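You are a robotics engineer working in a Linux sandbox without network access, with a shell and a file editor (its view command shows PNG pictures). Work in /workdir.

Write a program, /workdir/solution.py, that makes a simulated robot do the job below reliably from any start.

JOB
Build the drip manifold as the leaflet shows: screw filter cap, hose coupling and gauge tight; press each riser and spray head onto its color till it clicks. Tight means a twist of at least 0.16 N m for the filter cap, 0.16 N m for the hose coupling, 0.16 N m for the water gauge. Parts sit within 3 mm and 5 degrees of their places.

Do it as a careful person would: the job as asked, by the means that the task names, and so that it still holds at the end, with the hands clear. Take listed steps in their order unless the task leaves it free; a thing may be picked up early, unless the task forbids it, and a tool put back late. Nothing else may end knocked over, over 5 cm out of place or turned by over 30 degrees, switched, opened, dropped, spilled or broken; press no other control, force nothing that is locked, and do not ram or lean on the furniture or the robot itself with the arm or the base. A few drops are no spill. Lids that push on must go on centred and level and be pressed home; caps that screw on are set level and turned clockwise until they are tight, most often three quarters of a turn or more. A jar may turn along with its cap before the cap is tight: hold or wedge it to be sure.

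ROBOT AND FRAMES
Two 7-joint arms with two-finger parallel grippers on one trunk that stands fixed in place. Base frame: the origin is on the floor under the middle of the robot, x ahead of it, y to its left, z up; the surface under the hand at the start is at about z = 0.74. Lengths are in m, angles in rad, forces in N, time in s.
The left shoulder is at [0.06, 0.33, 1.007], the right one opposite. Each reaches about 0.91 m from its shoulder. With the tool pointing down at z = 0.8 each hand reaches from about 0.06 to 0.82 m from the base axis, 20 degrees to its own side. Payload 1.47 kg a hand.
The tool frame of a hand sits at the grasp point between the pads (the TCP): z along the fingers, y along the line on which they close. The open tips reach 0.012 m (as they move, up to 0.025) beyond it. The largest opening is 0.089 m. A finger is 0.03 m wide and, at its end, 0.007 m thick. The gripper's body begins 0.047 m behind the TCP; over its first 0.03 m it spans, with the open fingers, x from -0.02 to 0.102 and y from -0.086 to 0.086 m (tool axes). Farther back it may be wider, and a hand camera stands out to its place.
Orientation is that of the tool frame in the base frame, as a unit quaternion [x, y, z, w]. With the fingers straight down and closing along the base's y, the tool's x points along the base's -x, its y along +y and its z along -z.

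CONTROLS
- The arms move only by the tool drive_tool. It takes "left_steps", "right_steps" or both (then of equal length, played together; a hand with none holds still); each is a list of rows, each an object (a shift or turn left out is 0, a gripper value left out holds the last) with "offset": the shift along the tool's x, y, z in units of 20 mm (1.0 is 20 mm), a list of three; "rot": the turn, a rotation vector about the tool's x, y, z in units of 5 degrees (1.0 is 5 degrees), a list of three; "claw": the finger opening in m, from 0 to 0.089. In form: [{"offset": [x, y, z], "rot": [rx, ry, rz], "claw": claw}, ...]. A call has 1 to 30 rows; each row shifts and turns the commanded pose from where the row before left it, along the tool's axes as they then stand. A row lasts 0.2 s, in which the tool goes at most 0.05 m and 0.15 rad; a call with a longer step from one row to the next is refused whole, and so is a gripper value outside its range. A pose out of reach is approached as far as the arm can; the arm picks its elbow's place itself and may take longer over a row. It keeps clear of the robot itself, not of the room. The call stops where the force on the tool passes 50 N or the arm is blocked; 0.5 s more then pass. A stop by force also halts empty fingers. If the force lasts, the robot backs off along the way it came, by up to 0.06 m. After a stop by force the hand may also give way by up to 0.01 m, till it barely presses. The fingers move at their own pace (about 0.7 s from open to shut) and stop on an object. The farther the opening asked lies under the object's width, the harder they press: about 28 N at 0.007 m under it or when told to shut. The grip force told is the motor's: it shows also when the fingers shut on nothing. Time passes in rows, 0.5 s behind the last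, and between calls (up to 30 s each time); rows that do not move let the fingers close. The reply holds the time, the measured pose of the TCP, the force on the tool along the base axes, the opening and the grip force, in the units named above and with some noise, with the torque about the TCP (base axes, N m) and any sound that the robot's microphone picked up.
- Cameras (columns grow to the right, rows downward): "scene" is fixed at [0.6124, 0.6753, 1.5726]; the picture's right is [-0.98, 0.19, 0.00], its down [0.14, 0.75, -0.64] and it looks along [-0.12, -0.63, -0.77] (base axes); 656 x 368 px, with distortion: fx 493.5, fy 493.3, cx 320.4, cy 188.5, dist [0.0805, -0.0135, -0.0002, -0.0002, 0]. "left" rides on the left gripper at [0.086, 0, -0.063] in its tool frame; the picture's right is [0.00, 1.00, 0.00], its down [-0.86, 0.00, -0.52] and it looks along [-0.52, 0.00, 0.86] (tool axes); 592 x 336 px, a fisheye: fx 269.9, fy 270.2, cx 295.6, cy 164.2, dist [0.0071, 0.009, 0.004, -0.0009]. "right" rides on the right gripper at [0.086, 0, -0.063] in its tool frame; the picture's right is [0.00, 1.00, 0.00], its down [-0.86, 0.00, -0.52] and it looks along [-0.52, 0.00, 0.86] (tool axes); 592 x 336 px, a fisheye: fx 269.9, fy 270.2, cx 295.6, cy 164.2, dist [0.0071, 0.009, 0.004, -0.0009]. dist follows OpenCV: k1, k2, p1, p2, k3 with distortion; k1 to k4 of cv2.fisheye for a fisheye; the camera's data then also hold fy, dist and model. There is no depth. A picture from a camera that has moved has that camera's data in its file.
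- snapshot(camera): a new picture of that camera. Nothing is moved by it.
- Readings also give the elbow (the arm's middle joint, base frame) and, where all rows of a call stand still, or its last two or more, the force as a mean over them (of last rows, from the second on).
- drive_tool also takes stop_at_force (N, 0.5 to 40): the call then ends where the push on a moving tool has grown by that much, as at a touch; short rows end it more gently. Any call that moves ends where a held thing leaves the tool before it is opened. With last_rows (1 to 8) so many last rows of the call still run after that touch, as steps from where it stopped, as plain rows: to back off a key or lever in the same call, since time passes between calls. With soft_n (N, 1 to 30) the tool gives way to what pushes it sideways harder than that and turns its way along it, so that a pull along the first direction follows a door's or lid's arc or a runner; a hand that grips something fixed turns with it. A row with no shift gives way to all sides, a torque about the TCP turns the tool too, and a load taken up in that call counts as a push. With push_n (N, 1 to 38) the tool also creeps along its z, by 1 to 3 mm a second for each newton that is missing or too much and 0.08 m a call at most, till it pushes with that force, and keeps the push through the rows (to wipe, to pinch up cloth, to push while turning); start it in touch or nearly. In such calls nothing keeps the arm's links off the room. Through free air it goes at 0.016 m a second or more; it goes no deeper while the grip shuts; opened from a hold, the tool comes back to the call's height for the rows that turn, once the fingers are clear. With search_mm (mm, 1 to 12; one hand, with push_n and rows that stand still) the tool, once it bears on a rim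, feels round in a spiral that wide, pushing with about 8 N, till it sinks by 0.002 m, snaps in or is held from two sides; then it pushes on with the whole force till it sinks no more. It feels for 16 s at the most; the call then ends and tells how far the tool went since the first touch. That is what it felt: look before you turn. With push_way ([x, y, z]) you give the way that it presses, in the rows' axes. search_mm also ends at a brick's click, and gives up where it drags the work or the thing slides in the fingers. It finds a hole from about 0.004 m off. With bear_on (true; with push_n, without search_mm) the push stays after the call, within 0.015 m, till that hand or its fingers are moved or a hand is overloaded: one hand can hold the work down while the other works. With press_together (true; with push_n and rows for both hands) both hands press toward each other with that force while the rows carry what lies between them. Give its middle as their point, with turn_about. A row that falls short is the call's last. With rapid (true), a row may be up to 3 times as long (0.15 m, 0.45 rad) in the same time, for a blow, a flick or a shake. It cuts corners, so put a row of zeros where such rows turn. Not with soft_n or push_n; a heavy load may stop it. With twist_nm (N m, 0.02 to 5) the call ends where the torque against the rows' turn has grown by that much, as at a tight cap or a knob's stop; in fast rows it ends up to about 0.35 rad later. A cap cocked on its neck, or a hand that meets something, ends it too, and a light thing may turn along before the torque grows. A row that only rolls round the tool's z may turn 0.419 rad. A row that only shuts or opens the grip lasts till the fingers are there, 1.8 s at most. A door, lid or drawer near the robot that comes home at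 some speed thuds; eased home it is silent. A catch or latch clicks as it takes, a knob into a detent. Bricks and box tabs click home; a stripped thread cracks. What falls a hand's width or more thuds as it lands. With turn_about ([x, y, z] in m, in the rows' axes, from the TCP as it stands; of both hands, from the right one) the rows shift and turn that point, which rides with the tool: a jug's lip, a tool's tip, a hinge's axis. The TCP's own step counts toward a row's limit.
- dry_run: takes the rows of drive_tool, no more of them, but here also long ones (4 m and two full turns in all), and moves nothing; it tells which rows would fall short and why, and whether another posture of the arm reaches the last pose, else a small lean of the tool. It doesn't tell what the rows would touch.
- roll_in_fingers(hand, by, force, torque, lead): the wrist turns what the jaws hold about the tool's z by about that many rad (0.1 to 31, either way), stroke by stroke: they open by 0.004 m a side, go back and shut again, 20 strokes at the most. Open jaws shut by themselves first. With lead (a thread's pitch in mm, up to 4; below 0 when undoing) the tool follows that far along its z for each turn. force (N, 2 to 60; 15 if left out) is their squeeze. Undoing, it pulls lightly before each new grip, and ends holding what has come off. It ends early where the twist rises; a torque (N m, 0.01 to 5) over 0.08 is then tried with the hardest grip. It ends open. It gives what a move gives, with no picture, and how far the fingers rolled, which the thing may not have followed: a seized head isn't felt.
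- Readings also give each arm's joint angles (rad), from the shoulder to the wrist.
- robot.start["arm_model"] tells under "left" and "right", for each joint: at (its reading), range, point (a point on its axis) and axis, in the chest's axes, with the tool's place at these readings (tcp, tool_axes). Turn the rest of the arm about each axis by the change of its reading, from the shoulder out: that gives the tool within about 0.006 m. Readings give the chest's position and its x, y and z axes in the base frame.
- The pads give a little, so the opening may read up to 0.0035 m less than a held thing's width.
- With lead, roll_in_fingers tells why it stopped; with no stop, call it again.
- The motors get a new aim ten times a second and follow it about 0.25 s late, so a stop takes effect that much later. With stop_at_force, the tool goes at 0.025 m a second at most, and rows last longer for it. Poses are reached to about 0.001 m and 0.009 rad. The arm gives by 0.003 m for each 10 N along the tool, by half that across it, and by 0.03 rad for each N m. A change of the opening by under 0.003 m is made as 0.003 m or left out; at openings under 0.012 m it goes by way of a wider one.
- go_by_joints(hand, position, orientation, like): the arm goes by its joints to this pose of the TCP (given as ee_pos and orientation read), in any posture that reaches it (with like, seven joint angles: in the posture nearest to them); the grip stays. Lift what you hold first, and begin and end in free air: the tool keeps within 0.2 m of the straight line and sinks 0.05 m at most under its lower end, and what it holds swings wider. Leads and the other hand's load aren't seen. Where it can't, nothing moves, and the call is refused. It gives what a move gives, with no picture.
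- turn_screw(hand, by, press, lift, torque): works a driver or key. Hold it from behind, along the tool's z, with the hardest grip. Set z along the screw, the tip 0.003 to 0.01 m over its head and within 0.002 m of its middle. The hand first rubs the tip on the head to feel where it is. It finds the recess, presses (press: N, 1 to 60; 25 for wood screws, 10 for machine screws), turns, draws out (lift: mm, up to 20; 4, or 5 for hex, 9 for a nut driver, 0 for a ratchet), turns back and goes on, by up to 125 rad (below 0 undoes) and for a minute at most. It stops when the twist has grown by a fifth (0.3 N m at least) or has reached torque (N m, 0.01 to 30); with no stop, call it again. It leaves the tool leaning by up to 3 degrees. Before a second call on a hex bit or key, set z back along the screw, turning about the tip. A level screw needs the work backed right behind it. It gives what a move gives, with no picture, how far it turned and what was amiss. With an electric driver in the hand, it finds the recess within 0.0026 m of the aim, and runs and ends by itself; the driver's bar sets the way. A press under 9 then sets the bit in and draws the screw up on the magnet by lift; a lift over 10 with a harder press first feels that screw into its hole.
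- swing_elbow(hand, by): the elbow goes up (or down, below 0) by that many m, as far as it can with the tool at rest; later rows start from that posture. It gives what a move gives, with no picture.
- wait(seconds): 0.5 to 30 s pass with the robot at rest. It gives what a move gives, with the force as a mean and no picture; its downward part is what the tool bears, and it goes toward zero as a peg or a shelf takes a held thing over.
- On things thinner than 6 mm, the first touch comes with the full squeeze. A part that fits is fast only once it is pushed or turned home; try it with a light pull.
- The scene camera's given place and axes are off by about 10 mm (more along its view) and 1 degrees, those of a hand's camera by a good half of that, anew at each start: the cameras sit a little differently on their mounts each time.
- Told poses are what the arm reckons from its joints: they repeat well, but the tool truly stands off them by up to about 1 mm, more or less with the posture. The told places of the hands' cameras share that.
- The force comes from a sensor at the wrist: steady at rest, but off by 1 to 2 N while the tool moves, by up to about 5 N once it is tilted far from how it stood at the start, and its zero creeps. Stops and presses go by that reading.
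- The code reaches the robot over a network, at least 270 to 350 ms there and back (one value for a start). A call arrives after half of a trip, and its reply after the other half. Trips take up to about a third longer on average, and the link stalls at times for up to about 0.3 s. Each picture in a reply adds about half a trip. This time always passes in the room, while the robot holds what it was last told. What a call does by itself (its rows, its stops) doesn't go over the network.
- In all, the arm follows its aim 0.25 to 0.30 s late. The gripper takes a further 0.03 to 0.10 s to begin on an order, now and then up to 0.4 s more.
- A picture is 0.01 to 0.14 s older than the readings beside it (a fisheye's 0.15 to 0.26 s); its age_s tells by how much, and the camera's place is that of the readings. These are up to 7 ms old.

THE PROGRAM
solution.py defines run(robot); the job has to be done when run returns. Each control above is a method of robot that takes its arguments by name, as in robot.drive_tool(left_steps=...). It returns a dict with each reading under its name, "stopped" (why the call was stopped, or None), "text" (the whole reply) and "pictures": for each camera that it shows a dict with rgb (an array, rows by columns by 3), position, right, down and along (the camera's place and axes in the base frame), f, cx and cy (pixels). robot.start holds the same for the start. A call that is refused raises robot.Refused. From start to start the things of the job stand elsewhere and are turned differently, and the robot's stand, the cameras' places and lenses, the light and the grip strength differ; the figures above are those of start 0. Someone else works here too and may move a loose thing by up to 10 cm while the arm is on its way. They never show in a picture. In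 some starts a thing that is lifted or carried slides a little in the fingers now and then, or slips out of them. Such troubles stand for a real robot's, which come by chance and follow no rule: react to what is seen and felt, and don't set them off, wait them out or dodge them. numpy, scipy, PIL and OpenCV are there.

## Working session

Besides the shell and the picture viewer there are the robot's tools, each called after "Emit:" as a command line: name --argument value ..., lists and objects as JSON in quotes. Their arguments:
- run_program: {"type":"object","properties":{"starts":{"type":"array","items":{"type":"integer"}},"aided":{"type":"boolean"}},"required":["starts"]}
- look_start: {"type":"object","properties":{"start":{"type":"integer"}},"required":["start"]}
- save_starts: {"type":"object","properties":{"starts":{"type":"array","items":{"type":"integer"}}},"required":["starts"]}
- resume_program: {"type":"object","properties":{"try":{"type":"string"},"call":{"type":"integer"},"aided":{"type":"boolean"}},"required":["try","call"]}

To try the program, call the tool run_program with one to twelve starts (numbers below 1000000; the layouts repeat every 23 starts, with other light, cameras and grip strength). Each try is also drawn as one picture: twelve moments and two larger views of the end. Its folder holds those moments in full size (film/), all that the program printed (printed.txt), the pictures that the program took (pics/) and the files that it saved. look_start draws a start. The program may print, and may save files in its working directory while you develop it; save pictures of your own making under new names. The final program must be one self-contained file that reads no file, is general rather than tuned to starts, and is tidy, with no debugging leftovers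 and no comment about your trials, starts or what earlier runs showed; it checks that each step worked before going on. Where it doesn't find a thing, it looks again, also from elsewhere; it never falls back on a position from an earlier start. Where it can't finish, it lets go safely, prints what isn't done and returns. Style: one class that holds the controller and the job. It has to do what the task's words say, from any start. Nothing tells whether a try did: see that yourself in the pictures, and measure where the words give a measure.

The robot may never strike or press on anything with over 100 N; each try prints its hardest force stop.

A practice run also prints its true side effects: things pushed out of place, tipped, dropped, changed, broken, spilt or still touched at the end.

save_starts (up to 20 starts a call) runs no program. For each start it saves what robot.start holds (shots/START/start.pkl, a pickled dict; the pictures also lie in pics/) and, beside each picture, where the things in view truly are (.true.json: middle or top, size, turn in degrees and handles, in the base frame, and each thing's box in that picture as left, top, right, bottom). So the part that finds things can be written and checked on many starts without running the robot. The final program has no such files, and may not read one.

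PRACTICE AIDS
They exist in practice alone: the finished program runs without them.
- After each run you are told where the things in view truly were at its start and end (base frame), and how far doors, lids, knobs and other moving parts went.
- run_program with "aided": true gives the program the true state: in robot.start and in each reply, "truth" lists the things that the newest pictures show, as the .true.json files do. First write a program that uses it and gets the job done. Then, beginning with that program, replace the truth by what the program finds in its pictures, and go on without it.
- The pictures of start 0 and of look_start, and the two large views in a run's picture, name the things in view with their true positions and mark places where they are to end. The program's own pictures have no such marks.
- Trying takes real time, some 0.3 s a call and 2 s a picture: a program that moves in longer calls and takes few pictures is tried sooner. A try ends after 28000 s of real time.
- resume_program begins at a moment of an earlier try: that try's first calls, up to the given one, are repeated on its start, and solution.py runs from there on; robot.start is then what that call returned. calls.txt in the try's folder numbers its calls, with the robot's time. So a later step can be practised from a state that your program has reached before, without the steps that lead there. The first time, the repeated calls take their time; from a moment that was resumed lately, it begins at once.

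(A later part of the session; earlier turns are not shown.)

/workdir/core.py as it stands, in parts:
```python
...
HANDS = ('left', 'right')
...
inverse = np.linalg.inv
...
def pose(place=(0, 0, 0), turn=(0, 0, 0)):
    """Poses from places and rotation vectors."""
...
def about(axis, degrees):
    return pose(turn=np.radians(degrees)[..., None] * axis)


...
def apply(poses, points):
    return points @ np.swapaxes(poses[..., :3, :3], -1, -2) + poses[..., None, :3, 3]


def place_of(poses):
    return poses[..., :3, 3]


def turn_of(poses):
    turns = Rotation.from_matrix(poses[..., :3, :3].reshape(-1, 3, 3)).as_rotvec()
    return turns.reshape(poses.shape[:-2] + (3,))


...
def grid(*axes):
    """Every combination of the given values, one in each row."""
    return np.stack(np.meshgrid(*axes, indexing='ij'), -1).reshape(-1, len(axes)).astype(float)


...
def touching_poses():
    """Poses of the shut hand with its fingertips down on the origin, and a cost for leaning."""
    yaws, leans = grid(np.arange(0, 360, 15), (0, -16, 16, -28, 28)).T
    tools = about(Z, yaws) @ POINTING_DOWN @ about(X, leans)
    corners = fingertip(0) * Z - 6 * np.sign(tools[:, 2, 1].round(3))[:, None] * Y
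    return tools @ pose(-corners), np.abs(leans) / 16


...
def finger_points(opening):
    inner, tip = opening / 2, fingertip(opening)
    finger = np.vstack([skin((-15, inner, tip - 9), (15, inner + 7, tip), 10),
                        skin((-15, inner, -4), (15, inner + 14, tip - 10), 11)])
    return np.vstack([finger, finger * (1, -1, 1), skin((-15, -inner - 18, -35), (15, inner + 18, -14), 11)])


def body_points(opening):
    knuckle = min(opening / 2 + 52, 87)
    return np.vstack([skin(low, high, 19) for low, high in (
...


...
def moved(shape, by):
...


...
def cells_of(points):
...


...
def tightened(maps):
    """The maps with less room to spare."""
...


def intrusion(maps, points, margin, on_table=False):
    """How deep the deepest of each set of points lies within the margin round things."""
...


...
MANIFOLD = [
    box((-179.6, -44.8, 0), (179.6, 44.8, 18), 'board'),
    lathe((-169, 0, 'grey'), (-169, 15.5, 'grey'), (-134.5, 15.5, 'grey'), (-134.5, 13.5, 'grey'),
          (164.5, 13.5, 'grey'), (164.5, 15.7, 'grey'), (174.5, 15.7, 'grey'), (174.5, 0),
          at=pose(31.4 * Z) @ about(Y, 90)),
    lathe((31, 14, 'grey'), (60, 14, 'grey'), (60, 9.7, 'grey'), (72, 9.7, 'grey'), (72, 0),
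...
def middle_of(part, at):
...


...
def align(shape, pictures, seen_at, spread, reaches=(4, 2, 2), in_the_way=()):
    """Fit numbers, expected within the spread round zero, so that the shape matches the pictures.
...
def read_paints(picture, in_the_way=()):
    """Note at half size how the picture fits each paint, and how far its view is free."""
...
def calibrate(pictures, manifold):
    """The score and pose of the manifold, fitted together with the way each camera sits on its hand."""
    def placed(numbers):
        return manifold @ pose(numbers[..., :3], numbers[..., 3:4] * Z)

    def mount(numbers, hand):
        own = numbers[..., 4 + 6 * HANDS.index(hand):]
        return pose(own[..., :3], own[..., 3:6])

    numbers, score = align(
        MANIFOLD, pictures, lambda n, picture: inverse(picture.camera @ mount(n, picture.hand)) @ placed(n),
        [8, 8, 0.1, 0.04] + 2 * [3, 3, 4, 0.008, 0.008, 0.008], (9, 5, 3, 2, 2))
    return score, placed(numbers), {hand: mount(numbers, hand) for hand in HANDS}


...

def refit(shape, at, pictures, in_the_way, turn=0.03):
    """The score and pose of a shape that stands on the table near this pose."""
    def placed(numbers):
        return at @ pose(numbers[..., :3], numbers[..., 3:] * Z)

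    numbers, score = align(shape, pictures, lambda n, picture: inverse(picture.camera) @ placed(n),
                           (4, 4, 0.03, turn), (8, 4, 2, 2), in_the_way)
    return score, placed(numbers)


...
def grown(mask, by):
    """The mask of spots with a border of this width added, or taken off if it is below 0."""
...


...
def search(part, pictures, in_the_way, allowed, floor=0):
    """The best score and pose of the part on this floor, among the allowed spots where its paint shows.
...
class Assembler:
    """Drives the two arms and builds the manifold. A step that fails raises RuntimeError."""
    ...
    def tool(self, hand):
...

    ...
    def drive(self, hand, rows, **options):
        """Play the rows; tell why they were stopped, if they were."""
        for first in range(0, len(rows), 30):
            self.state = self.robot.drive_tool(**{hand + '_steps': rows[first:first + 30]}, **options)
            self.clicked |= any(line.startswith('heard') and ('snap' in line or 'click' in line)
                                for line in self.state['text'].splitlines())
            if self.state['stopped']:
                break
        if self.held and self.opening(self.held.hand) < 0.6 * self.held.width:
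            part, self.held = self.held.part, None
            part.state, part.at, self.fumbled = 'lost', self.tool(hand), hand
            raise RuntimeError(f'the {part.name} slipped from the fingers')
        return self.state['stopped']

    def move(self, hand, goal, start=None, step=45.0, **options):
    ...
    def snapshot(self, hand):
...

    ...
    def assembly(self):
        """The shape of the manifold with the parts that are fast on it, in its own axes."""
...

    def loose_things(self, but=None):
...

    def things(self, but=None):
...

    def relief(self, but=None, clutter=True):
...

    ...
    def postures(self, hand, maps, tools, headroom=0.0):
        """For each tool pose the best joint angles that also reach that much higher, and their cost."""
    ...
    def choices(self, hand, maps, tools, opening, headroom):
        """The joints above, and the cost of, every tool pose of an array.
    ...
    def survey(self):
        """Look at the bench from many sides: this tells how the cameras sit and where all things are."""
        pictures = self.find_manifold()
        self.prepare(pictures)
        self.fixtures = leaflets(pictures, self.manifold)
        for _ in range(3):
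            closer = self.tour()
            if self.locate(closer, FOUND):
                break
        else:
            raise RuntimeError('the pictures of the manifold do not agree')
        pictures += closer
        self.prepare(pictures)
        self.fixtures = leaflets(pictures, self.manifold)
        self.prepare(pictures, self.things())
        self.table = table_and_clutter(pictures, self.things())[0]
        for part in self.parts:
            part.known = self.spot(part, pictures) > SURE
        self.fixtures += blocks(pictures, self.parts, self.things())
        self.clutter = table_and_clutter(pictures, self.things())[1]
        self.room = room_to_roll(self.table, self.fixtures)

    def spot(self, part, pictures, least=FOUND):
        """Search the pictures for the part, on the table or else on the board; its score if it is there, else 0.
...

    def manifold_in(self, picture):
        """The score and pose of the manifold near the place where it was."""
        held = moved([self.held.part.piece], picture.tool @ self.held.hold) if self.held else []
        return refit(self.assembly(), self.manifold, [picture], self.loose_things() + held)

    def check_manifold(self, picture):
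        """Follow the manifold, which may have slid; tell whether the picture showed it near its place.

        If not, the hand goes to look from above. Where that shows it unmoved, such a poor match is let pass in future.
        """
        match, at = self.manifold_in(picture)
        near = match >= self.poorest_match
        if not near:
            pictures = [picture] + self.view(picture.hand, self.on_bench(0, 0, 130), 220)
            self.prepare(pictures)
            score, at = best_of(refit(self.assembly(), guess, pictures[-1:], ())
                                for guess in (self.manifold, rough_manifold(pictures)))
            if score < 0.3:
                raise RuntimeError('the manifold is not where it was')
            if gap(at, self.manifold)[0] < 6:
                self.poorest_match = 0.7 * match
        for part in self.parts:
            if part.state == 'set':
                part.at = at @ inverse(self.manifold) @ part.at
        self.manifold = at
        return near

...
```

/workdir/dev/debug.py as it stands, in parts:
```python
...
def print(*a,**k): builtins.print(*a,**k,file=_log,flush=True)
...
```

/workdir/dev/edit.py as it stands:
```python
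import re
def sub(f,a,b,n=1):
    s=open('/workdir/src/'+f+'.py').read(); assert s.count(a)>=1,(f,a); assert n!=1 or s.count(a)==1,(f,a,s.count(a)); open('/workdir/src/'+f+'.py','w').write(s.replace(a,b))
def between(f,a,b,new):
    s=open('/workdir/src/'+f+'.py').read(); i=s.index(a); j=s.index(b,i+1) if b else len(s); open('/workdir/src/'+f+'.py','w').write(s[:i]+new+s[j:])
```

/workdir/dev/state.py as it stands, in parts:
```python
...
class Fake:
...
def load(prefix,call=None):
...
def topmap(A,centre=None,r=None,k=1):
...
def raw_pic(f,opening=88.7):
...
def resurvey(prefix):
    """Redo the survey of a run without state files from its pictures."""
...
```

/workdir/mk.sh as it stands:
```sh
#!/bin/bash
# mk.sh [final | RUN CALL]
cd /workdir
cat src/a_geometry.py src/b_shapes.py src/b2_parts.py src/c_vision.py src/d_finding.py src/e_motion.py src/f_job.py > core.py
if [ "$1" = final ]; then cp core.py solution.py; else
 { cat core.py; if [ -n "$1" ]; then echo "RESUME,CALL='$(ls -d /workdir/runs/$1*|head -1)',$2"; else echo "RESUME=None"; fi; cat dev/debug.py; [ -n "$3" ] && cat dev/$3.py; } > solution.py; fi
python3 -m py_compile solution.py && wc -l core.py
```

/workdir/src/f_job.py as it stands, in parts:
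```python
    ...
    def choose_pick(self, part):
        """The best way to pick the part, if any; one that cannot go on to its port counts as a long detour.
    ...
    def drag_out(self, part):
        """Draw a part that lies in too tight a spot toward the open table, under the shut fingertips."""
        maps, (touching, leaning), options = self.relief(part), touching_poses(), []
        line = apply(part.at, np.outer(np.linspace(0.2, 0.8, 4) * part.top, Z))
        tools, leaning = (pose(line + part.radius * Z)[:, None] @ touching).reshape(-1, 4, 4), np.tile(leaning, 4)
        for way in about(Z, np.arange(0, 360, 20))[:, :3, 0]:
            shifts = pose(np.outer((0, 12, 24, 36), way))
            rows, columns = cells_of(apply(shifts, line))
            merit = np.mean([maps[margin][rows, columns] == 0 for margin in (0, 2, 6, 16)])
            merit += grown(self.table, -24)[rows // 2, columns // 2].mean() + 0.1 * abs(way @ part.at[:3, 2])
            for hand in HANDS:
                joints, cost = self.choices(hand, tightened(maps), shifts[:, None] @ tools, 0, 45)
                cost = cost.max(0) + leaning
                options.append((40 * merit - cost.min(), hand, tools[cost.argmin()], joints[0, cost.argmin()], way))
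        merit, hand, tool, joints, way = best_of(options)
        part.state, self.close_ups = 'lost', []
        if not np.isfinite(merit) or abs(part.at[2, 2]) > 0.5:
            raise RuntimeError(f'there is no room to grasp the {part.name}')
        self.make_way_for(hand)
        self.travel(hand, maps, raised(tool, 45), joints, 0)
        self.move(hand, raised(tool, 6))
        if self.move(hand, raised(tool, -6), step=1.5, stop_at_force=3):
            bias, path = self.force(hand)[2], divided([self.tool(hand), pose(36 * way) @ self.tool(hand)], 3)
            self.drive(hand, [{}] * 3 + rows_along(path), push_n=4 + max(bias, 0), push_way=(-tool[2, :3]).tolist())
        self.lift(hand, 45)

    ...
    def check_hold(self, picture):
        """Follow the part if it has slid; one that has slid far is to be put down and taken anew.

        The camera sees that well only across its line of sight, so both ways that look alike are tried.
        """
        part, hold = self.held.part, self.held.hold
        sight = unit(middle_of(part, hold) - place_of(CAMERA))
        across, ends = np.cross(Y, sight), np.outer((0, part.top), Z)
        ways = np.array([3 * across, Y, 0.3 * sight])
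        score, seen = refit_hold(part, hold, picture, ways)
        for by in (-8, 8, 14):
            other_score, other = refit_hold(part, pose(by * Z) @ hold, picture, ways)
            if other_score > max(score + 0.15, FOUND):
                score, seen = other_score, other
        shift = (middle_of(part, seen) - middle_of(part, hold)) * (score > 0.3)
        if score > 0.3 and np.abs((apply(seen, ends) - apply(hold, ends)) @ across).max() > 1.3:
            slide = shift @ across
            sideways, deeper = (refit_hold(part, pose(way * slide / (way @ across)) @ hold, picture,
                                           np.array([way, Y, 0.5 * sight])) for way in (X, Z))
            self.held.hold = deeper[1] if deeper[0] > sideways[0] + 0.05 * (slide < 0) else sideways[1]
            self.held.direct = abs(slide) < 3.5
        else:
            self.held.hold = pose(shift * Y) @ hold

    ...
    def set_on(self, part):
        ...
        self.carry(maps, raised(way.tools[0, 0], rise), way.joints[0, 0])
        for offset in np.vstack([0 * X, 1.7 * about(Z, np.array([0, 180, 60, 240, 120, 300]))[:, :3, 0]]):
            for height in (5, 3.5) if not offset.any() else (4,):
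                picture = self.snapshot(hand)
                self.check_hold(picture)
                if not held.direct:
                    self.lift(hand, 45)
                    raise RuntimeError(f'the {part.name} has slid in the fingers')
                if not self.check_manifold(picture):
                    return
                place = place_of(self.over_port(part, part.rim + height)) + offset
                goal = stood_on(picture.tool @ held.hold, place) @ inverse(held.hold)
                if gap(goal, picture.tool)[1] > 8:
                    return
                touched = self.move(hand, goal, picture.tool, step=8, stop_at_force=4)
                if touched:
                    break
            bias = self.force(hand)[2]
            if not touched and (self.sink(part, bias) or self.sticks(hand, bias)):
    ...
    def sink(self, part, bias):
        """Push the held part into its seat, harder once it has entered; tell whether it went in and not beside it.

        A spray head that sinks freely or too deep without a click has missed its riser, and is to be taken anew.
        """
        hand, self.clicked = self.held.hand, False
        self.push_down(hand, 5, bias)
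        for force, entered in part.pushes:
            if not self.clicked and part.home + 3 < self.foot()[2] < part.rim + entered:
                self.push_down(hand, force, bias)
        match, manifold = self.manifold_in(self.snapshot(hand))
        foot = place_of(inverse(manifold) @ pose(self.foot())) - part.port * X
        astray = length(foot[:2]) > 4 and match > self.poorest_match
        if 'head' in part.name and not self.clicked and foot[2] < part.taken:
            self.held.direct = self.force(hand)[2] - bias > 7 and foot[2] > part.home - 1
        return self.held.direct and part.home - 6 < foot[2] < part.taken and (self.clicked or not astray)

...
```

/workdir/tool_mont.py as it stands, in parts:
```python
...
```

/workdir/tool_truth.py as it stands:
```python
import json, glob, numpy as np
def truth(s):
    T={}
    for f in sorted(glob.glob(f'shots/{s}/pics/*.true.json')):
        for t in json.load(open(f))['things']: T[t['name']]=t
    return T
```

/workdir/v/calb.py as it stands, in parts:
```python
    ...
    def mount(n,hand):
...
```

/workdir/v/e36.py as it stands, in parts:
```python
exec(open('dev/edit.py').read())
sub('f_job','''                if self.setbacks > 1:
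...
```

View /workdir/v/m.png

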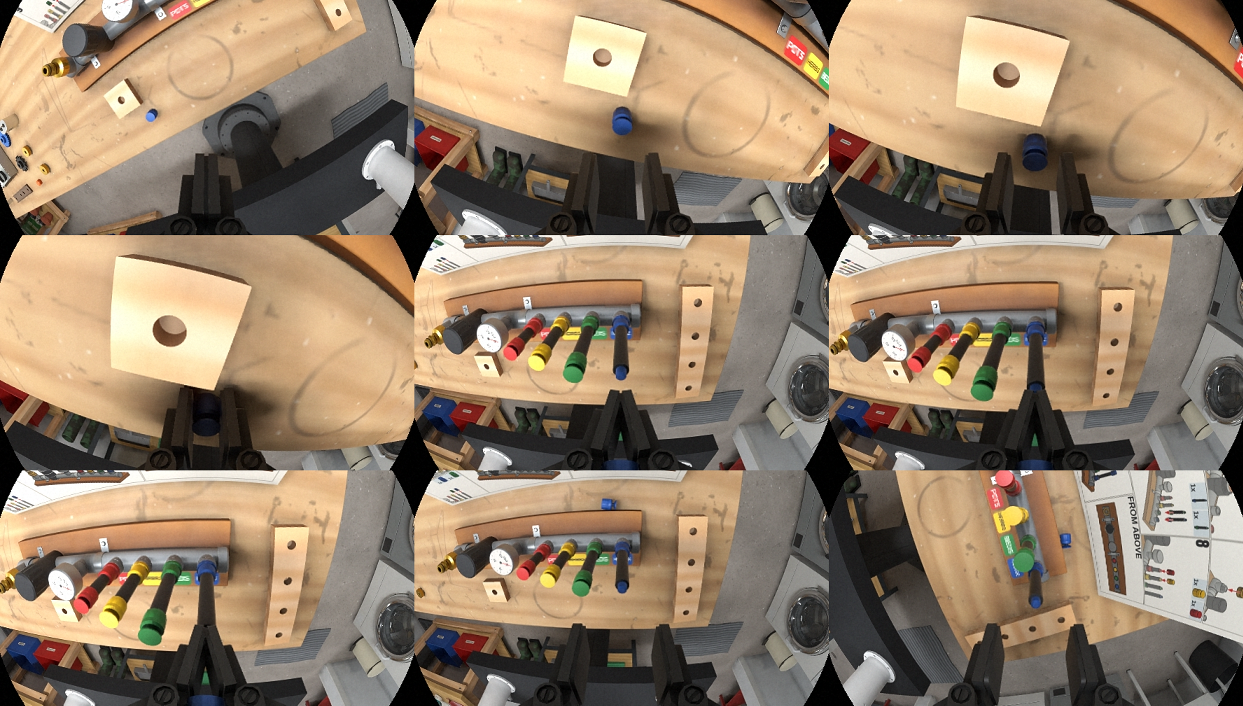

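```bash
cd /workdir && sed -n 110,208p src/a_geometry.py; cat > solution.py <<'EOF'
def run(robot):
    print(robot.start['text'])
    r = robot.snapshot(camera='right')
    print([t for t in r.get('truth', ()) if 'blue' in t['name']])
EOF
grep -h -B0 "^      hold" runs/03[39]*/log.txt runs/0[456]*/log.txt | awk '{gsub(/\[/,"",$2); print ($2==""?$3:$2)}' | python3 -c "
import sys,numpy as np
a=np.array([float(x.strip(']\n')) for x in sys.stdin]); print(len(a),np.histogram(a,np.arange(0,1,.05))[0])"
```

```text
    model = start['arm_model'][hand]
    chest = pose(1000 * (start['chest position'] - TABLE))
    chest[:3, :3] = np.transpose(start['chest axes'])
    points = apply(chest, 1000 * np.array(model['point']))
    axes = unit(model['axis'] @ chest[:3, :3].T)
    twists = np.zeros((7, 4, 4))
    twists[:, :3, :3] = np.cross(np.eye(3), axes[:, None])
    twists[:, :3, 3] = np.cross(points, axes)
    turn = Rotation.from_matrix(np.transpose(model['tool_axes'])).as_rotvec()
    low, high = np.transpose(model['range'])
    return Record(at=np.array(model['at']), low=low, high=high, points=points, axes=axes,
                  twists=twists, tool=chest @ pose(1000 * np.array(model['tcp']), turn))


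def forward(arm, joints):
    """The tool's pose and each joint's point and axis, for every row of joint angles."""
    link, points, axes = np.eye(4), [], []
    for k, twist in enumerate(arm.twists):
        angle = (joints[:, k] - arm.at[k])[:, None, None]
        link = link @ (np.eye(4) + np.sin(angle) * twist + (1 - np.cos(angle)) * (twist @ twist))
        points.append(link[:, :3, :3] @ arm.points[k] + place_of(link))
        axes.append(link[:, :3, :3] @ arm.axes[k])
    return link @ arm.tool, np.stack(points, 1), np.stack(axes, 1)


def backward(arm, goals, seeds, rounds=18):
    """Joint angles near the seeds that reach the goals, and whether they do so with room left."""
    joints = np.array(np.broadcast_to(seeds, (len(goals), 7)))
    low, high = arm.low + 0.12, arm.high - 0.12
    low[3], low[5], high[3], high[5] = 0.55, 0.2, 2.7, 2.6
    for _ in range(rounds):
        tools, points, axes = forward(arm, joints)
        way = tools[:, :3, 2]
        miss = np.hstack([place_of(goals) - place_of(tools), 200 * (goals[:, :3, 2] - way)])
        effect = np.concatenate([np.cross(axes, place_of(tools)[:, None] - points),
                                 200 * np.cross(axes, way[:, None])], 2)[:, :6]
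        pull = np.linalg.solve(np.swapaxes(effect, 1, 2) @ effect + 150 * np.eye(6), miss[..., None])
        step = (effect @ pull)[..., 0]
        step *= np.minimum(1, 0.5 / (np.abs(step).max(1, keepdims=True) + 1e-9))
        joints[:, :6] = np.clip(joints[:, :6] + step, low[:6], high[:6])
    tools = forward(arm, joints)[0]
    across = np.einsum('ni,nij->nj', goals[:, :3, 0], tools[:, :3, :2])
    joints[:, 6] += np.arctan2(across[:, 1], across[:, 0]) * np.sign(arm.axes[6] @ arm.tool[:3, 2])
    return joints, (length(miss) < 1) & (low[6] < joints[:, 6]) & (joints[:, 6] < high[6])


def within_reach(arm, tools, joints, shifts):
    """The poses shifted, and drawn toward the shoulder where need be; their joints, and whether all are reached."""
    over, inward = pose(shifts) @ tools, unit((arm.points[0] - place_of(tools)) * (1, 1, 0))
    for _ in range(7):
        joints, reached = backward(arm, over, joints, 6)
        reached |= length(shifts) < 2
        if reached.all():
            return over, joints, True
        over = pose(15 * inward * ~reached[:, None]) @ over
    return pose(shifts) @ tools, joints, False


def fingertip(opening):
    """How far the fingertips reach beyond the tool's origin."""
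    return np.interp(opening, (0, 16, 30, 45, 60, OPEN), (24.2, 25.3, 25.2, 23.7, 21, 12.6))


def touching_poses():
    """Poses of the shut hand with its fingertips down on the origin, and a cost for leaning."""
    yaws, leans = grid(np.arange(0, 360, 15), (0, -16, 16, -28, 28)).T
    tools = about(Z, yaws) @ POINTING_DOWN @ about(X, leans)
    corners = fingertip(0) * Z - 6 * np.sign(tools[:, 2, 1].round(3))[:, None] * Y
    return tools @ pose(-corners), np.abs(leans) / 16


def skin(low, high, step):
    """Points over the faces of a box, no farther apart than the step."""
    points = grid(*(np.linspace(a, b, int(np.ceil((b - a) / step)) + 1) for a, b in zip(low, high)))
    return points[((points == low) | (points == high)).any(1)]


def finger_points(opening):
    inner, tip = opening / 2, fingertip(opening)
    finger = np.vstack([skin((-15, inner, tip - 9), (15, inner + 7, tip), 10),
                        skin((-15, inner, -4), (15, inner + 14, tip - 10), 11)])
    return np.vstack([finger, finger * (1, -1, 1), skin((-15, -inner - 18, -35), (15, inner + 18, -14), 11)])


def body_points(opening):
    knuckle = min(opening / 2 + 52, 87)
    return np.vstack([skin(low, high, 19) for low, high in (
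        ((-9, -knuckle, -70), (9, knuckle, -34)), ((-27, -54, -60), (27, 54, -45)),
        ((-33, -55, -160), (33, 55, -70)), ((-58, -19, -118), (-45, 19, -80)),
        ((45, -15, -115), (64, 15, -100)), ((74, -15, -96), (112, 15, -64)))])


def link_points(arm, joints):
    """Middles of balls that cover the wrist and the forearm."""
    tools, points, _ = forward(arm, joints)
    shares = np.linspace(0, 1, 7)[:, None]
    forearm = points[:, None, 3] * shares + points[:, None, 4] * (1 - shares)
    return np.concatenate([apply(tools, grid((0,), (0,), (-185, -245))), forearm], 1)
Traceback (most recent call last):
  File "<string>", line 3, in <module>
    a=np.array([float(x.strip(']\n')) for x in sys.stdin]); print(len(a),np.histogram(a,np.arange(0,1,.05))[0])
                ~~~~~^^^^^^^^^^^^^^^^
ValueError: could not convert string to float: ''
```

Emit:
resume_program --try "067_start289" --call 623 --aided true

```text
start 289: the program ran to its end; ended at 1209 s after 1 calls; force stops 1, the hardest at 50 N; side effects: wj dr head blue is still touched; picture: runs/069_start289/film.png
truly, at the start (base frame, m): drip manifold middle [0.605, 0.001, 0.78], turned -90.0 degrees; filter screen middle [0.764, 0.319, 0.763], turned -133.0 degrees; filter cap middle [0.46, 0.218, 0.754], turned 80.0 degrees; hose coupling middle [0.612, 0.294, 0.753], turned 72.0 degrees; water gauge middle [0.637, 0.386, 0.759], turned 133.0 degrees; red riser middle [0.517, -0.145, 0.748], turned 145.0 degrees; red spray head middle [0.439, 0.036, 0.748], turned -99.0 degrees; yellow riser middle [0.623, -0.26, 0.787], turned -85.0 degrees; yellow spray head middle [0.47, -0.189, 0.748], turned 15.0 degrees; green riser middle [0.462, -0.275, 0.795], turned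 -85.0 degrees; green spray head middle [0.482, 0.01, 0.748], turned 5.0 degrees; blue riser middle [0.569, -0.265, 0.802], turned -85.0 degrees; blue spray head middle [0.806, -0.278, 0.748], turned -143.0 degrees; gauge block middle [0.505, 0.12, 0.748], turned -90.0 degrees; riser block middle [0.542, -0.268, 0.749], turned -85.0 degrees; thumb nut middle [0.49, 0.463, 0.747], turned -90.0 degrees
truly, at the end (base frame, m): drip manifold middle [0.605, 0.002, 0.78], turned -90.0 degrees; filter screen middle [0.604, 0.086, 0.809], turned -119.0 degrees; filter cap middle [0.605, 0.087, 0.824], turned 29.0 degrees; hose coupling middle [0.604, 0.152, 0.822], turned 142.0 degrees; water gauge middle [0.605, 0.017, 0.813], turned 25.0 degrees; red riser middle [0.605, -0.038, 0.823], turned -164.0 degrees; red spray head middle [0.605, -0.038, 0.858], turned 149.0 degrees; yellow riser middle [0.605, -0.075, 0.831], turned -86.0 degrees; yellow spray head middle [0.605, -0.075, 0.873], turned -165.0 degrees; green riser middle [0.605, -0.112, 0.838], turned -115.0 degrees; green spray head middle [0.605, -0.112, 0.888], turned 173.0 degrees; blue riser middle [0.605, -0.149, 0.846], turned -86.0 degrees; blue spray head middle [0.607, -0.149, 0.982], turned 112.0 degrees; riser block middle [0.542, -0.268, 0.749], turned -85.0 degrees; manifold leaflet middle [0.794, -0.027, 0.873], turned -90.0 degrees; gauge block middle [0.505, 0.12, 0.748], turned -89.0 degrees
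time: 1208.7
left_ee_pos: [0.2896, 0.4786, 1.0694]
left_orientation: [0.708, -0.706, 0.0, 0.001]
left_wrist_force: [0.8, 0.3, -0.4]
left_torque: [-0.03, 0.11, -0.01]
left_width: 0.0
left_grasp_force: 22.9
left_joint angles: [0.302, -0.881, -0.538, 2.323, -0.405, 1.623, -1.649]
left_elbow: [-0.12, 0.414, 1.228]
right_ee_pos: [0.6051, -0.1493, 0.9532]
right_orientation: [1.0, -0.003, 0.003, 0.002]
right_wrist_force: [0.1, 0.2, -0.1]
right_torque: [-0.02, 0.03, -0.04]
right_width: 0.0132
right_grasp_force: 24.5
right_joint angles: [0.239, 0.36, 0.099, 1.616, -0.044, 1.164, 0.354]
right_elbow: [0.2071, -0.289, 1.263]
right joints allow a turn about the tool's z of: [2.793, -3.84]
chest position: [-0.0, 0.0, 1.007]
chest axes: [[1.0, 0.0, 0.0], [0.0, 1.0, 0.0], [0.0, 0.0, 1.0]]
stops so far: 1, the hardest at 50 N
[{'name': 'blue riser', 'centre': [0.605, -0.149, 0.846], 'size': [0.018, 0.018, 0.111], 'yaw': -86.0, 'tilt': 0, 'foot_top_z': [0.79, 0.901]}, {'name': 'blue spray head', 'centre': [0.607, -0.149, 0.982], 'size': [0.017, 0.017, 0.021], 'yaw': 112.0, 'tilt': 9, 'foot_top_z': [0.969, 0.994]}]
```

```bash
cd /workdir && ./mk.sh final; cat > v/t16.py <<'EOF'
import re,glob,numpy as np
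rows=[]
for f in sorted(glob.glob('runs/0[3-6]*/log.txt')):
    if f[5:8]<'033': continue
    L=open(f).read().split('\n'); w=w0=name=None
    for i,l in enumerate(L):
        m=re.search(r' w ([\d.]+) q',l)
        if m: w=float(m[1])
        m=re.match(r'== (.*) (held|loose|set|lost) call',l)
        if m:
            if m[2]=='held' and last!='held': w0=w
            name,last=m[1],m[2]
        m=re.match(r'\s+hold \[(.*?)\]',l)
        if m and w0:
            s=[float(x) for x in m[1].split()]; t=re.search(r'true-old \[(.*?)\]',l); t=t and np.array(t[1].split(),float)
            rows.append((f[5:-8],L[i-1].split()[0],name,s[0],max(s[:4]),w-w0,w0,t))
print(len(rows))
for kd in ('screen','cap','coupling','gauge','riser','head'):
    S=[r for r in rows if r[2].endswith(kd)]
    print(kd,len(S),'score pct',np.percentile([r[4] for r in S],(0,1,5,50)).round(2),'dw',np.percentile([r[5] for r in S],(0,1,5,50,95,99,100)).round(1))
seen=set()
for r in rows:
    if (r[4]<0.38 or abs(r[5])>1.6) and (r[0],r[2]) not in seen: seen.add((r[0],r[2])); print(r[:3],r[3:5],'dw %.1f'%r[5],r[6],r[7])
EOF
./py v/t16.py
```

```text
1995 core.py
1953
screen 141 score pct [0.33 0.35 0.38 0.75] dw [-0.5 -0.4 -0.2  0.   0.   0.   0. ]
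cap 242 score pct [0.19 0.3  0.38 0.52] dw [-3.3 -2.8 -0.6  0.   0.   0.   0. ]
coupling 152 score pct [0.5  0.53 0.55 0.72] dw [-0.8 -0.4 -0.4  0.   0.   0.   0. ]
gauge 224 score pct [0.25 0.25 0.27 0.48] dw [-1.  -1.  -0.5  0.   0.   0.   0. ]
riser 592 score pct [0.16 0.41 0.46 0.59] dw [-0.8 -0.6 -0.4  0.   0.   0.   0.3]
head 602 score pct [0.08 0.35 0.44 0.61] dw [-1.6 -0.5 -0.5  0.   0.   0.4  0.4]
('033_start26', '146', 'filter cap') (0.37, 0.37) dw 0.0 44.0 [ 1.17 -0.04 -0.15]
('033_start26', '374', 'water gauge') (0.36, 0.36) dw 0.0 41.6 [-1.28  0.67  0.92]
('033_start26', '681', 'blue spray head') (0.02, 0.08) dw -1.6 16.7 [  3.88   0.18 -37.23]
('033_start45', '293', 'red riser') (0.19, 0.21) dw 0.0 9.9 [-106.76  116.24 -103.9 ]
('033_start48', '365', 'water gauge') (0.35, 0.35) dw 0.0 41.6 [ 1.61  0.76 -0.6 ]
('033_start49', '199', 'water gauge') (0.35, 0.35) dw 0.0 41.5 [-0.52  0.6  -0.3 ]
('039_start12', '196', 'water gauge') (0.35, 0.35) dw 0.0 41.8 [ 0.57 -0.12  0.31]
('039_start26', '201', 'water gauge') (0.37, 0.37) dw 0.0 41.3 [-0.05  0.19  0.43]
('039_start26', '522', 'blue spray head') (0.36, 0.36) dw 0.0 17.3 [0.05 1.32 0.48]
('039_start48', '201', 'water gauge') (0.27, 0.27) dw 0.0 42.0 [ 0.48 -0.69  0.07]
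('039_start54', '221', 'water gauge') (0.3, 0.3) dw 0.0 41.6 [-0.4   1.23 -0.03]
('039_start55', '563', 'blue spray head') (0.34, 0.34) dw -0.8 17.2 [-0.54 -0.82 -0.96]
('039_start56', '211', 'water gauge') (0.33, 0.33) dw 0.0 41.5 [0.28 1.16 0.09]
('041_start65', '104', 'filter screen') (0.33, 0.33) dw -0.2 25.9 [-1.49 -0.72  5.14]
('041_start65', '768', 'water gauge') (0.34, 0.34) dw 0.0 43.2 [ 2.39 -6.42 -0.44]
('041_start67', '191', 'filter cap') (0.33, 0.33) dw 0.0 43.6 [ 0.31 -0.28 -0.87]
('041_start67', '403', 'water gauge') (0.27, 0.27) dw 0.0 41.2 [ 0.15 -0.65 -0.31]
('041_start68', '161', 'filter cap') (0.34, 0.34) dw 0.0 43.7 [1.9  1.3  0.14]
('041_start68', '486', 'water gauge') (0.25, 0.25) dw 0.0 42.1 [-0.96 -1.37  0.73]
('041_start73', '385', 'water gauge') (0.26, 0.26) dw 0.0 41.3 [ 0.36  0.59 -0.54]
('041_start75', '202', 'filter cap') (0.29, 0.29) dw 0.0 43.6 [-0.54 -1.18  0.14]
('041_start75', '744', 'water gauge') (0.26, 0.26) dw 0.0 41.6 [1.05 0.36 1.72]
('041_start76', '782', 'water gauge') (0.28, 0.28) dw 0.0 41.5 [-2.01  0.96  0.36]
('050_start11', '299', 'water gauge') (0.3, 0.3) dw 0.0 41.6 [-0.04 -0.6   0.54]
('051_start11', '707', 'blue spray head') (0.33, 0.33) dw 0.0 16.7 [-0.58  0.02  0.02]
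('051_start202', '199', 'water gauge') (0.37, 0.37) dw 0.0 41.6 [ 0.41 -0.27  0.02]
('051_start205', '254', 'water gauge') (0.32, 0.32) dw 0.0 41.6 [1.55 0.31 0.42]
('051_start207', '387', 'water gauge') (0.33, 0.33) dw 0.0 42.0 [ 0.62  0.97 -0.65]
('059_start242', '240', 'water gauge') (0.31, 0.31) dw 0.0 41.3 [ 1.31 -0.91 -0.02]
('059_start251', '231', 'water gauge') (0.29, 0.29) dw 0.0 41.6 [-0.44  0.5  -0.09]
('060_start242', '215', 'water gauge') (0.32, 0.32) dw 0.0 41.5 [ 1.04 -0.44  0.38]
('066_start0', '190', 'filter cap') (0.33, 0.33) dw 0.0 42.8 [-1.08 -0.73 -0.14]
('066_start0', '471', 'water gauge') (0.27, 0.27) dw 0.0 41.5 [-1.17 -0.69 -0.52]
('066_start1', '333', 'water gauge') (0.32, 0.32) dw 0.0 41.6 [ 0.62 -0.17 -0.05]
('066_start13', '393', 'water gauge') (0.25, 0.25) dw 0.0 41.2 [-1.31  1.14  0.82]
('066_start15', '469', 'water gauge') (0.34, 0.34) dw 0.0 41.7 [-2.07 -0.73  0.88]
```

```bash
cd /workdir && rm -rf src_ctx16 && cp -r src src_ctx16 && cat > v/e37.py <<'EOF'
exec(open('dev/edit.py').read())
sub('d_finding','''    """The score and pose of the manifold, fitted together with the way each camera sits on its hand."""
''','''    """The score and pose of the manifold, fitted together with the way each camera sits on its hand.

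    In each picture the hand may also stand a little off its told place.
    """
''')
sub('d_finding','''    numbers, score = align(
        MANIFOLD, pictures, lambda n, picture: inverse(picture.camera @ mount(n, picture.hand)) @ placed(n),
        [8, 8, 0.1, 0.04] + 2 * [3, 3, 4, 0.008, 0.008, 0.008], (9, 5, 3, 2, 2))
''','''    def seen_at(numbers, picture):
        off = numbers[..., 16 + 3 * list(map(id, pictures)).index(id(picture)):]
        return inverse(pose(off[..., :3]) @ picture.camera @ mount(numbers, picture.hand)) @ placed(numbers)

    spread = [8, 8, 0.1, 0.04] + 2 * [3, 3, 6, 0.0065, 0.0065, 0.0065] + 3 * len(pictures) * [0.7]
    numbers, score = align(MANIFOLD, pictures, seen_at, spread, (9, 5, 3, 2, 2))
''')
sub('d_finding','''def refit(shape, at, pictures, in_the_way, turn=0.03):
    """The score and pose of a shape that stands on the table near this pose."""
    def placed(numbers):
        return at @ pose(numbers[..., :3], numbers[..., 3:] * Z)

    numbers, score = align(shape, pictures, lambda n, picture: inverse(picture.camera) @ placed(n),
                           (4, 4, 0.03, turn), (8, 4, 2, 2), in_the_way)
    return score, placed(numbers)
''','''def refit(shape, at, pictures, in_the_way, turn=0.03, focus=None):
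    """The score and pose of a shape that stands on the table near this pose.

    With a focus, a point of the shape, the camera may be a little askew: the pose is then made true at that point.
    """
    eye, slack = place_of(pictures[0].camera), 1e-3 if focus is None else 1

    def placed(numbers):
        askew = pose(eye, numbers[..., 4:] @ (X, Y)) @ pose(-eye)
        return askew @ at @ pose(numbers[..., :3], numbers[..., 3:4] * Z)

    numbers, score = align(shape, pictures, lambda n, picture: inverse(picture.camera) @ placed(n),
                           (4, 4, slack, turn, 0.012 * slack, 0.012 * slack), (8, 4, 2, 2), in_the_way)
    level = placed(numbers * (1, 1, 0, 1, 0, 0))
    error = (placed(numbers) - level) @ pose(0 * Z if focus is None else focus)
    return score, pose(place_of(error) * (1, 1, 0)) @ level
''')
sub('e_motion','''    def manifold_in(self, picture):
        """The score and pose of the manifold near the place where it was."""
        held = moved([self.held.part.piece], picture.tool @ self.held.hold) if self.held else []
        return refit(self.assembly(), self.manifold, [picture], self.loose_things() + held)

    def check_manifold(self, picture):''','''    def manifold_in(self, picture, part):
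        """The score and pose of the manifold near the place where it was, truest at the part's port."""
        held = moved([part.piece], picture.tool @ self.held.hold) if self.held else []
        return refit(self.assembly(), self.manifold, [picture], self.loose_things() + held,
                     focus=(part.port, 0, part.rim))

    def check_manifold(self, picture, part):''')
sub('e_motion','''        match, at = self.manifold_in(picture)
''','''        match, at = self.manifold_in(picture, part)
''')
sub('e_motion','''        for part in self.parts:
            if part.state == 'set':
                part.at = at @ inverse(self.manifold) @ part.at
''','''        if part.state == 'set':
            part.at = at @ inverse(self.manifold) @ part.at
''')
sub('f_job','''                if not self.check_manifold(picture):
                    return
''','''                if not self.check_manifold(picture, part):
                    return
''')
sub('f_job','''self.manifold_in(self.snapshot(hand))''','''self.manifold_in(self.snapshot(hand), part)''')
sub('f_job','''        if not self.check_manifold(picture):
            raise''','''        if not self.check_manifold(picture, part):
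            raise''')
sub('e_motion','''            part, self.held = self.held.part, None
            part.state, part.at, self.fumbled = 'lost', self.tool(hand), hand
            raise RuntimeError(f'the {part.name} slipped from the fingers')
        return self.state['stopped']
''','''            raise self.slip()
        return self.state['stopped']

    def slip(self):
        """Note that the held part is no longer between the pads; the error to raise."""
        part, hand, self.held = self.held.part, self.held.hand, None
        part.state, part.at, self.fumbled = 'lost', self.tool(hand), hand
        return RuntimeError(f'the {part.name} slipped from the fingers')
''')
sub('f_job','''        The camera sees that well only across its line of sight, so both ways that look alike are tried.
''','''        The camera sees that well only across its line of sight, so both ways that look alike are tried. A slim
        part that it does not see at all has lodged behind the pads.
''')
sub('f_job','''        shift = (middle_of(part, seen) - middle_of(part, hold)) * (score > 0.3)
''','''        if score < 0.22 and part.width < 35:
            raise self.slip()
        shift = (middle_of(part, seen) - middle_of(part, hold)) * (score > 0.3)
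''')
sub('a_geometry','''def touching_poses():
    """Poses of the shut hand with its fingertips down on the origin, and a cost for leaning."""
    yaws, leans = grid(np.arange(0, 360, 15), (0, -16, 16, -28, 28)).T
''','''def touching_poses(*leans):
    """Poses of the shut hand with its fingertips down on the origin, upright or leaning, and a cost for that."""
    yaws, leans = grid(np.arange(0, 360, 15), (0, *np.outer(leans, (-1, 1)).flat)).T
''')
sub('f_job','self.relief(part), touching_poses(), []','self.relief(part), touching_poses(16, 28, 40, 52), []')
sub('f_job','self.relief(part), touching_poses()\n','self.relief(part), touching_poses(16, 28)\n')
EOF
python3 v/e37.py && ./mk.sh final && cat > v/t17.py <<'EOF'
exec(open('dev/state.py').read())
t0=time.time(); A=resurvey('067_start289'); print('survey %.0f s'%(time.time()-t0),place_of(A.manifold),np.degrees(turn_of(A.manifold))[2])
for p in A.parts[:-1]: p.state='done'
part=A.parts[-1]; run='runs/067_start289/pics/'
def pic(n,op,hand='right'):
    p=raw_pic(run+f'{n}_{hand}.png',op); p.camera=p.told@A.mounts[hand]; return p
A.manifold=pose((605,2,0))@about(Z,-90)
P=[pic(n,40) for n in (695,698,701)]
for p in P: read_paints(p,A.things(part))
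print(A.spot(part,P),middle_of(part,part.at),part.at[:3,2])
pickle.dump({k:v for k,v in vars(A).items() if k not in('robot','pics','find_manifold','tour')},open('v/A289.pkl','wb'))
# lodged
at=part.at; part.at=None
P=[pic(666,27.6),pic(668,27.6)]
for p in P: read_paints(p,A.things(part))
print(A.spot(part,P),middle_of(part,part.at),part.at[:3,2])
p=pic(671,16.6); A.held=Record(part=part,hand='right',hold=inverse(p.tool)@part.at,direct=True,width=16.6)
_r=refit_hold
def refit_hold(*a): r=_r(*a); print('   ',round(r[0],2)); return r
for n,w in ((671,16.6),(678,13.2)):
    try: A.check_hold(pic(n,w)); print(n,'ok')
    except RuntimeError as e: print(n,e)
EOF
./py v/t17.py
```

```text
2016 core.py
survey 37 s [605.83   1.45   0.  ] -90.19079107931691
0.7425277629679539 [ 658.53 -128.43    8.3 ] [-0.12 -0.99  0.  ]
0.7730494333199923 [454.74  90.84  10.4 ] [0. 0. 1.]
    0.51
    0.31
    0.31
    0.28
671 ok
    0.01
    0.02
    0.01
    0.02
678 the blue spray head slipped from the fingers
```

```bash
cd /workdir && cat > v/t18.py <<'EOF'
exec(open('dev/state.py').read())
A=Assembler(Fake(pickle.load(open(f'shots/289/start.pkl','rb')))); S=pickle.load(open('v/A289.pkl','rb')); vars(A).update(S)
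part=A.parts[-1]; print(part.state,middle_of(part,part.at),[np.round(place_of(inverse(A.manifold)@f.pose)) for f in A.fixtures])
class Stop(Exception): pass
def travel(hand,maps,goal,joints,opening=None): print('   travel',hand,'z',goal[:3,2],'x',goal[:3,0],place_of(goal),joints); A.state=dict(A.state); raise Stop
A.travel=travel; A.make_way_for=lambda h:None
_b=best_of
def best_of(x):
    r=_b(x)
    if len(r)==5: print('   merit %.1f way'%r[0],r[4])
    return r
at=part.at.copy()
for dx in (0,36,72,-36,-72,-150,-250):
    part.at=pose((0,-dx,0))@at; part.state='loose'; t0=time.time(); w=A.choose_pick(part); print(dx,'pick',w and (w.hand,w.width,w.tool[:3,2]))
    if not w:
        try: A.drag_out(part)
        except (Stop,RuntimeError) as e: print('  ',repr(e),'%.0f s'%(time.time()-t0))
part.at=at; part.state='loose'
pickle.dump({k:v for k,v in S.items() if k not in('robot','state','table','room','clutter','survey','fit','close_ups','P','rest')},open('runs/067_start289/state_647.pkl','wb'))
pickle.dump((np.packbits(A.table),np.packbits(A.clutter>0)),open('runs/067_start289/maps.pkl','wb'))
EOF
./py v/t18.py
```

```text
loose [ 658.53 -128.43    8.3 ] [array([-18., 139.,   0.]), array([-18., 139.,   0.]), array([ 1., 95.,  0.]), array([ 1., 95.,  0.]), array([-119.,  -99.,    0.]), array([261.,  17.,   0.])]
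0 pick None
   merit -inf way [1. 0. 0.]
   RuntimeError('there is no room to grasp the blue spray head') 6 s
36 pick None
   merit 31.5 way [-0.17 -0.98  0.  ]
   travel right z [-0.27  0.07 -0.96] x [ 0.26  0.97 -0.  ] [ 659.15 -166.73   86.52] [ 0.38  0.92 -0.3   1.07  0.35  1.44 -1.23]
   Stop() 8 s
72 pick ('right', 16.6, array([ 0.03,  0.26, -0.97]))
-36 pick None
   merit -inf way [1. 0. 0.]
   RuntimeError('there is no room to grasp the blue spray head') 6 s
-72 pick None
   merit -inf way [1. 0. 0.]
   RuntimeError('there is no room to grasp the blue spray head') 6 s
-150 pick None
   merit -inf way [1. 0. 0.]
   RuntimeError('there is no room to grasp the blue spray head') 6 s
-250 pick None
   merit -inf way [1. 0. 0.]
   RuntimeError('there is no room to grasp the blue spray head') 6 s
```

```bash
cd /workdir && cat > v/t19.py <<'EOF'
exec(open('dev/state.py').read())
A=Assembler(Fake(pickle.load(open(f'shots/289/start.pkl','rb')))); S=pickle.load(open('v/A289.pkl','rb')); vars(A).update(S)
part=A.parts[-1]; touching,leaning=touching_poses(16,28,40,52)
yl=grid(np.arange(0,360,15),(0,*np.outer((16,28,40,52),(-1,1)).flat))
at=part.at.copy()
for dx in (0,-36,-72,-150,-250):
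  part.at=pose((0,-dx,0))@at
  for clutter in (True,False):
    maps=tightened(A.relief(part,clutter)); tools=pose(middle_of(part,part.at)+part.radius*Z)@touching
    f=intrusion(maps,apply(tools,finger_points(0)),2,True); b=intrusion(maps,apply(tools,body_points(0)),6)
    ok=(f==0)&(b==0); print(dx,clutter,'fingers ok',(f==0).sum(),'body ok',(b==0).sum(),yl[ok].tolist(),[A.postures(h,maps,tools[ok],45)[1] for h in HANDS] if ok.any() else '')
part.at=at
cv2.imwrite('v/o.png',topmap(A,(650,-60,0),300,3))
EOF
./py v/t19.py
```

```text
0 True fingers ok 38 body ok 16 [[90.0, -16.0], [270.0, 16.0]] [array([inf, inf]), array([2.16, 1.71])]
0 False fingers ok 38 body ok 16 [[90.0, -16.0], [270.0, 16.0]] [array([inf, inf]), array([2.16, 1.71])]
-36 True fingers ok 38 body ok 5 [[90.0, -16.0], [270.0, 16.0]] [array([inf, inf]), array([2.62, 2.17])]
-36 False fingers ok 38 body ok 5 [[90.0, -16.0], [270.0, 16.0]] [array([inf, inf]), array([2.62, 2.17])]
-72 True fingers ok 38 body ok 8 [[90.0, -16.0], [270.0, 16.0]] [array([inf, inf]), array([inf, inf])]
-72 False fingers ok 38 body ok 8 [[90.0, -16.0], [270.0, 16.0]] [array([inf, inf]), array([inf, inf])]
-150 True fingers ok 32 body ok 5 [] 
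-150 False fingers ok 32 body ok 5 [] 
-250 True fingers ok 38 body ok 15 [] 
-250 False fingers ok 38 body ok 15 [] 
```

View /workdir/v/o.png

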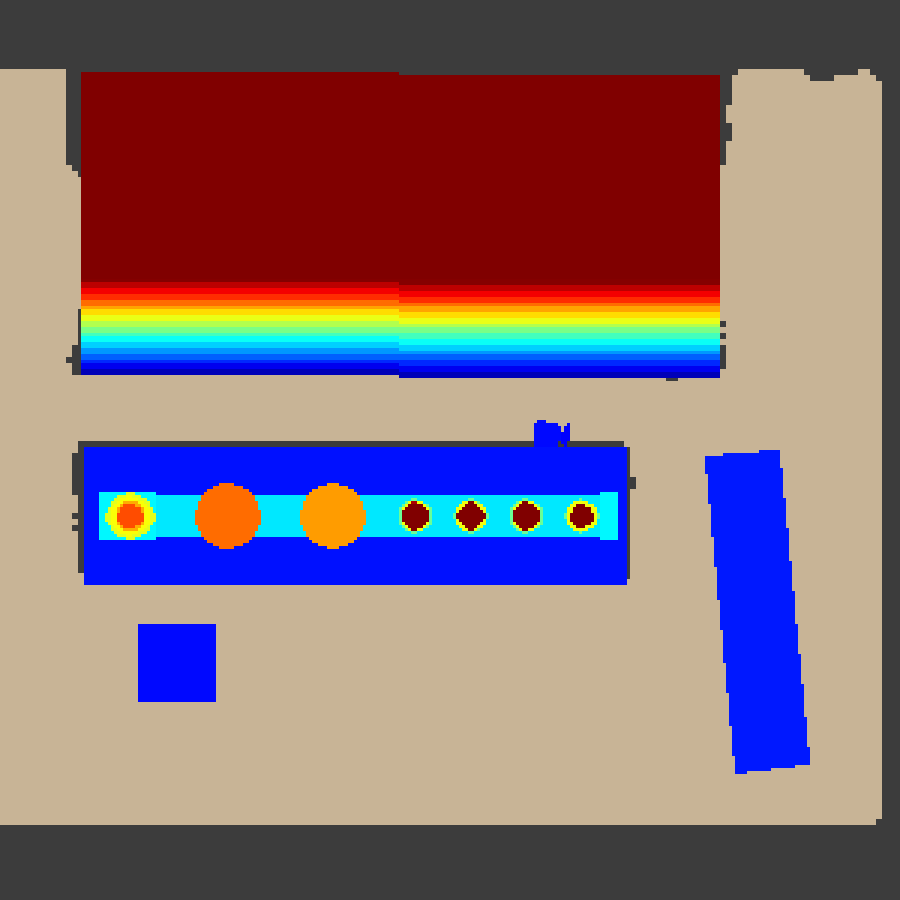

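```bash
cd /workdir && cat > v/e38.py <<'EOF'
exec(open('dev/edit.py').read())
s=open('src/f_job.py').read()
a=s.index('        maps, (touching, leaning), options = self.relief(part), touching_poses(16, 28, 40, 52), []'); b=s.index('        merit, hand, tool, joints, way = best_of(options)')
s=s[:a]+'''        maps, (touching, leaning) = self.relief(part), touching_poses(16, 28, 40, 52)
        line = apply(part.at, np.outer(np.linspace(0.2, 0.8, 4) * part.top, Z))
        square, off_centre = pose(turn=turn_of(self.manifold)), pose(np.outer((0, -11, 11), X))[:, None]
        tools = (pose(line + part.radius * Z)[:, None, None] @ square @ touching @ off_centre).reshape(-1, 4, 4)
        leaning, options = np.tile(np.add.outer((0, 1, 1), leaning).ravel(), 4), []
        for hand in HANDS:
            kept = np.argsort(self.choices(hand, tightened(maps), tools, 0, 45)[1] + leaning)[:120]
            for way in (square @ about(Z, np.arange(0, 360, 22.5)))[:, :3, 0]:
                shifts = pose(np.outer((0, 12, 24, 36), way))
                rows, columns = cells_of(apply(shifts, line))
                merit = np.mean([maps[margin][rows, columns] == 0 for margin in (0, 2, 6, 16)])
                merit += grown(self.table, -24)[rows // 2, columns // 2].mean() + 0.1 * abs(way @ part.at[:3, 2])
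                joints, cost = self.choices(hand, tightened(maps), shifts[:, None] @ tools[kept], 0, 45)
                cost = cost.max(0) + leaning[kept]
                k = cost.argmin()
                options.append((40 * merit - cost[k], hand, tools[kept[k]], joints[0, k], way))
'''+s[b:]
open('src/f_job.py','w').write(s)
EOF
python3 v/e38.py && ./mk.sh final && sed -i 's/for dx in (0,36,72,-36,-72,-150,-250)/for dx in (0,36,-36,-72,-108,-150,-200,-250,-290)/' v/t18.py && ./py v/t18.py
```

```text
2020 core.py
loose [ 658.53 -128.43    8.3 ] [array([-18., 139.,   0.]), array([-18., 139.,   0.]), array([ 1., 95.,  0.]), array([ 1., 95.,  0.]), array([-119.,  -99.,    0.]), array([261.,  17.,   0.])]
0 pick None
   merit 32.1 way [ 0.38 -0.92  0.  ]
   travel right z [ 0.    0.47 -0.88] x [-1.  0. -0.] [ 668.78 -140.69   85.78] [ 0.65  0.81 -0.69  1.51  1.09  1.18  2.72]
   Stop() 3 s
36 pick None
   merit 43.9 way [ 0.38 -0.92  0.  ]
   travel right z [ 0.12  0.45 -0.88] x [-0.97  0.26 -0.  ] [ 667.33 -175.2    85.78] [-0.51  0.75  0.77  1.77 -0.05  0.62 -2.78]
   Stop() 3 s
-36 pick None
   merit 28.3 way [ 0. -1.  0.]
   travel right z [-0.28 -0.   -0.96] x [-0.  1. -0.] [659.68 -90.36  86.52] [ 0.34  1.1   0.01  0.72  0.08  1.58 -1.23]
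   Stop() 2 s
-72 pick None
   merit 26.3 way [ 0. -1.  0.]
   travel right z [-0.28 -0.   -0.96] x [-0.  1. -0.] [658.68 -73.62  86.52] [ 0.36  1.16  0.02  0.61  0.08  1.63 -1.21]
   Stop() 2 s
-108 pick None
   merit 35.4 way [0.38 0.92 0.  ]
   travel left z [ 0.  0. -1.] x [-1.  0. -0.] [670.27 -14.23  85.8 ] [ 0.33  1.05  0.39  0.9  -0.36  1.25 -2.49]
   Stop() 2 s
-150 pick None
   merit 35.6 way [0.38 0.92 0.  ]
   travel left z [ 0.  0. -1.] x [-0.97 -0.26 -0.  ] [669.9   30.62  85.8 ] [ 0.46  0.89  0.    1.12 -0.    1.13 -2.42]
   Stop() 2 s
-200 pick None
   merit 35.6 way [0.38 0.92 0.  ]
   travel left z [ 0.  0. -1.] x [-0.97 -0.26 -0.  ] [669.9   80.62  85.8 ] [ 0.39  0.8   0.    1.29 -0.    1.06 -2.49]
   Stop() 2 s
-250 pick None
   merit 35.2 way [ 0.38 -0.92  0.  ]
   travel left z [ 0.  0. -1.] x [-0.97 -0.26 -0.  ] [669.9  130.62  85.8 ] [ 0.04  0.77  0.38  1.39 -0.31  1.04 -2.39]
   Stop() 2 s
-290 pick ('left', np.float64(20.8), array([ 0.17, -0.02, -0.98]))
```

```bash
cd /workdir && ./mk.sh 067_start289 647
```

```text
2020 core.py
```

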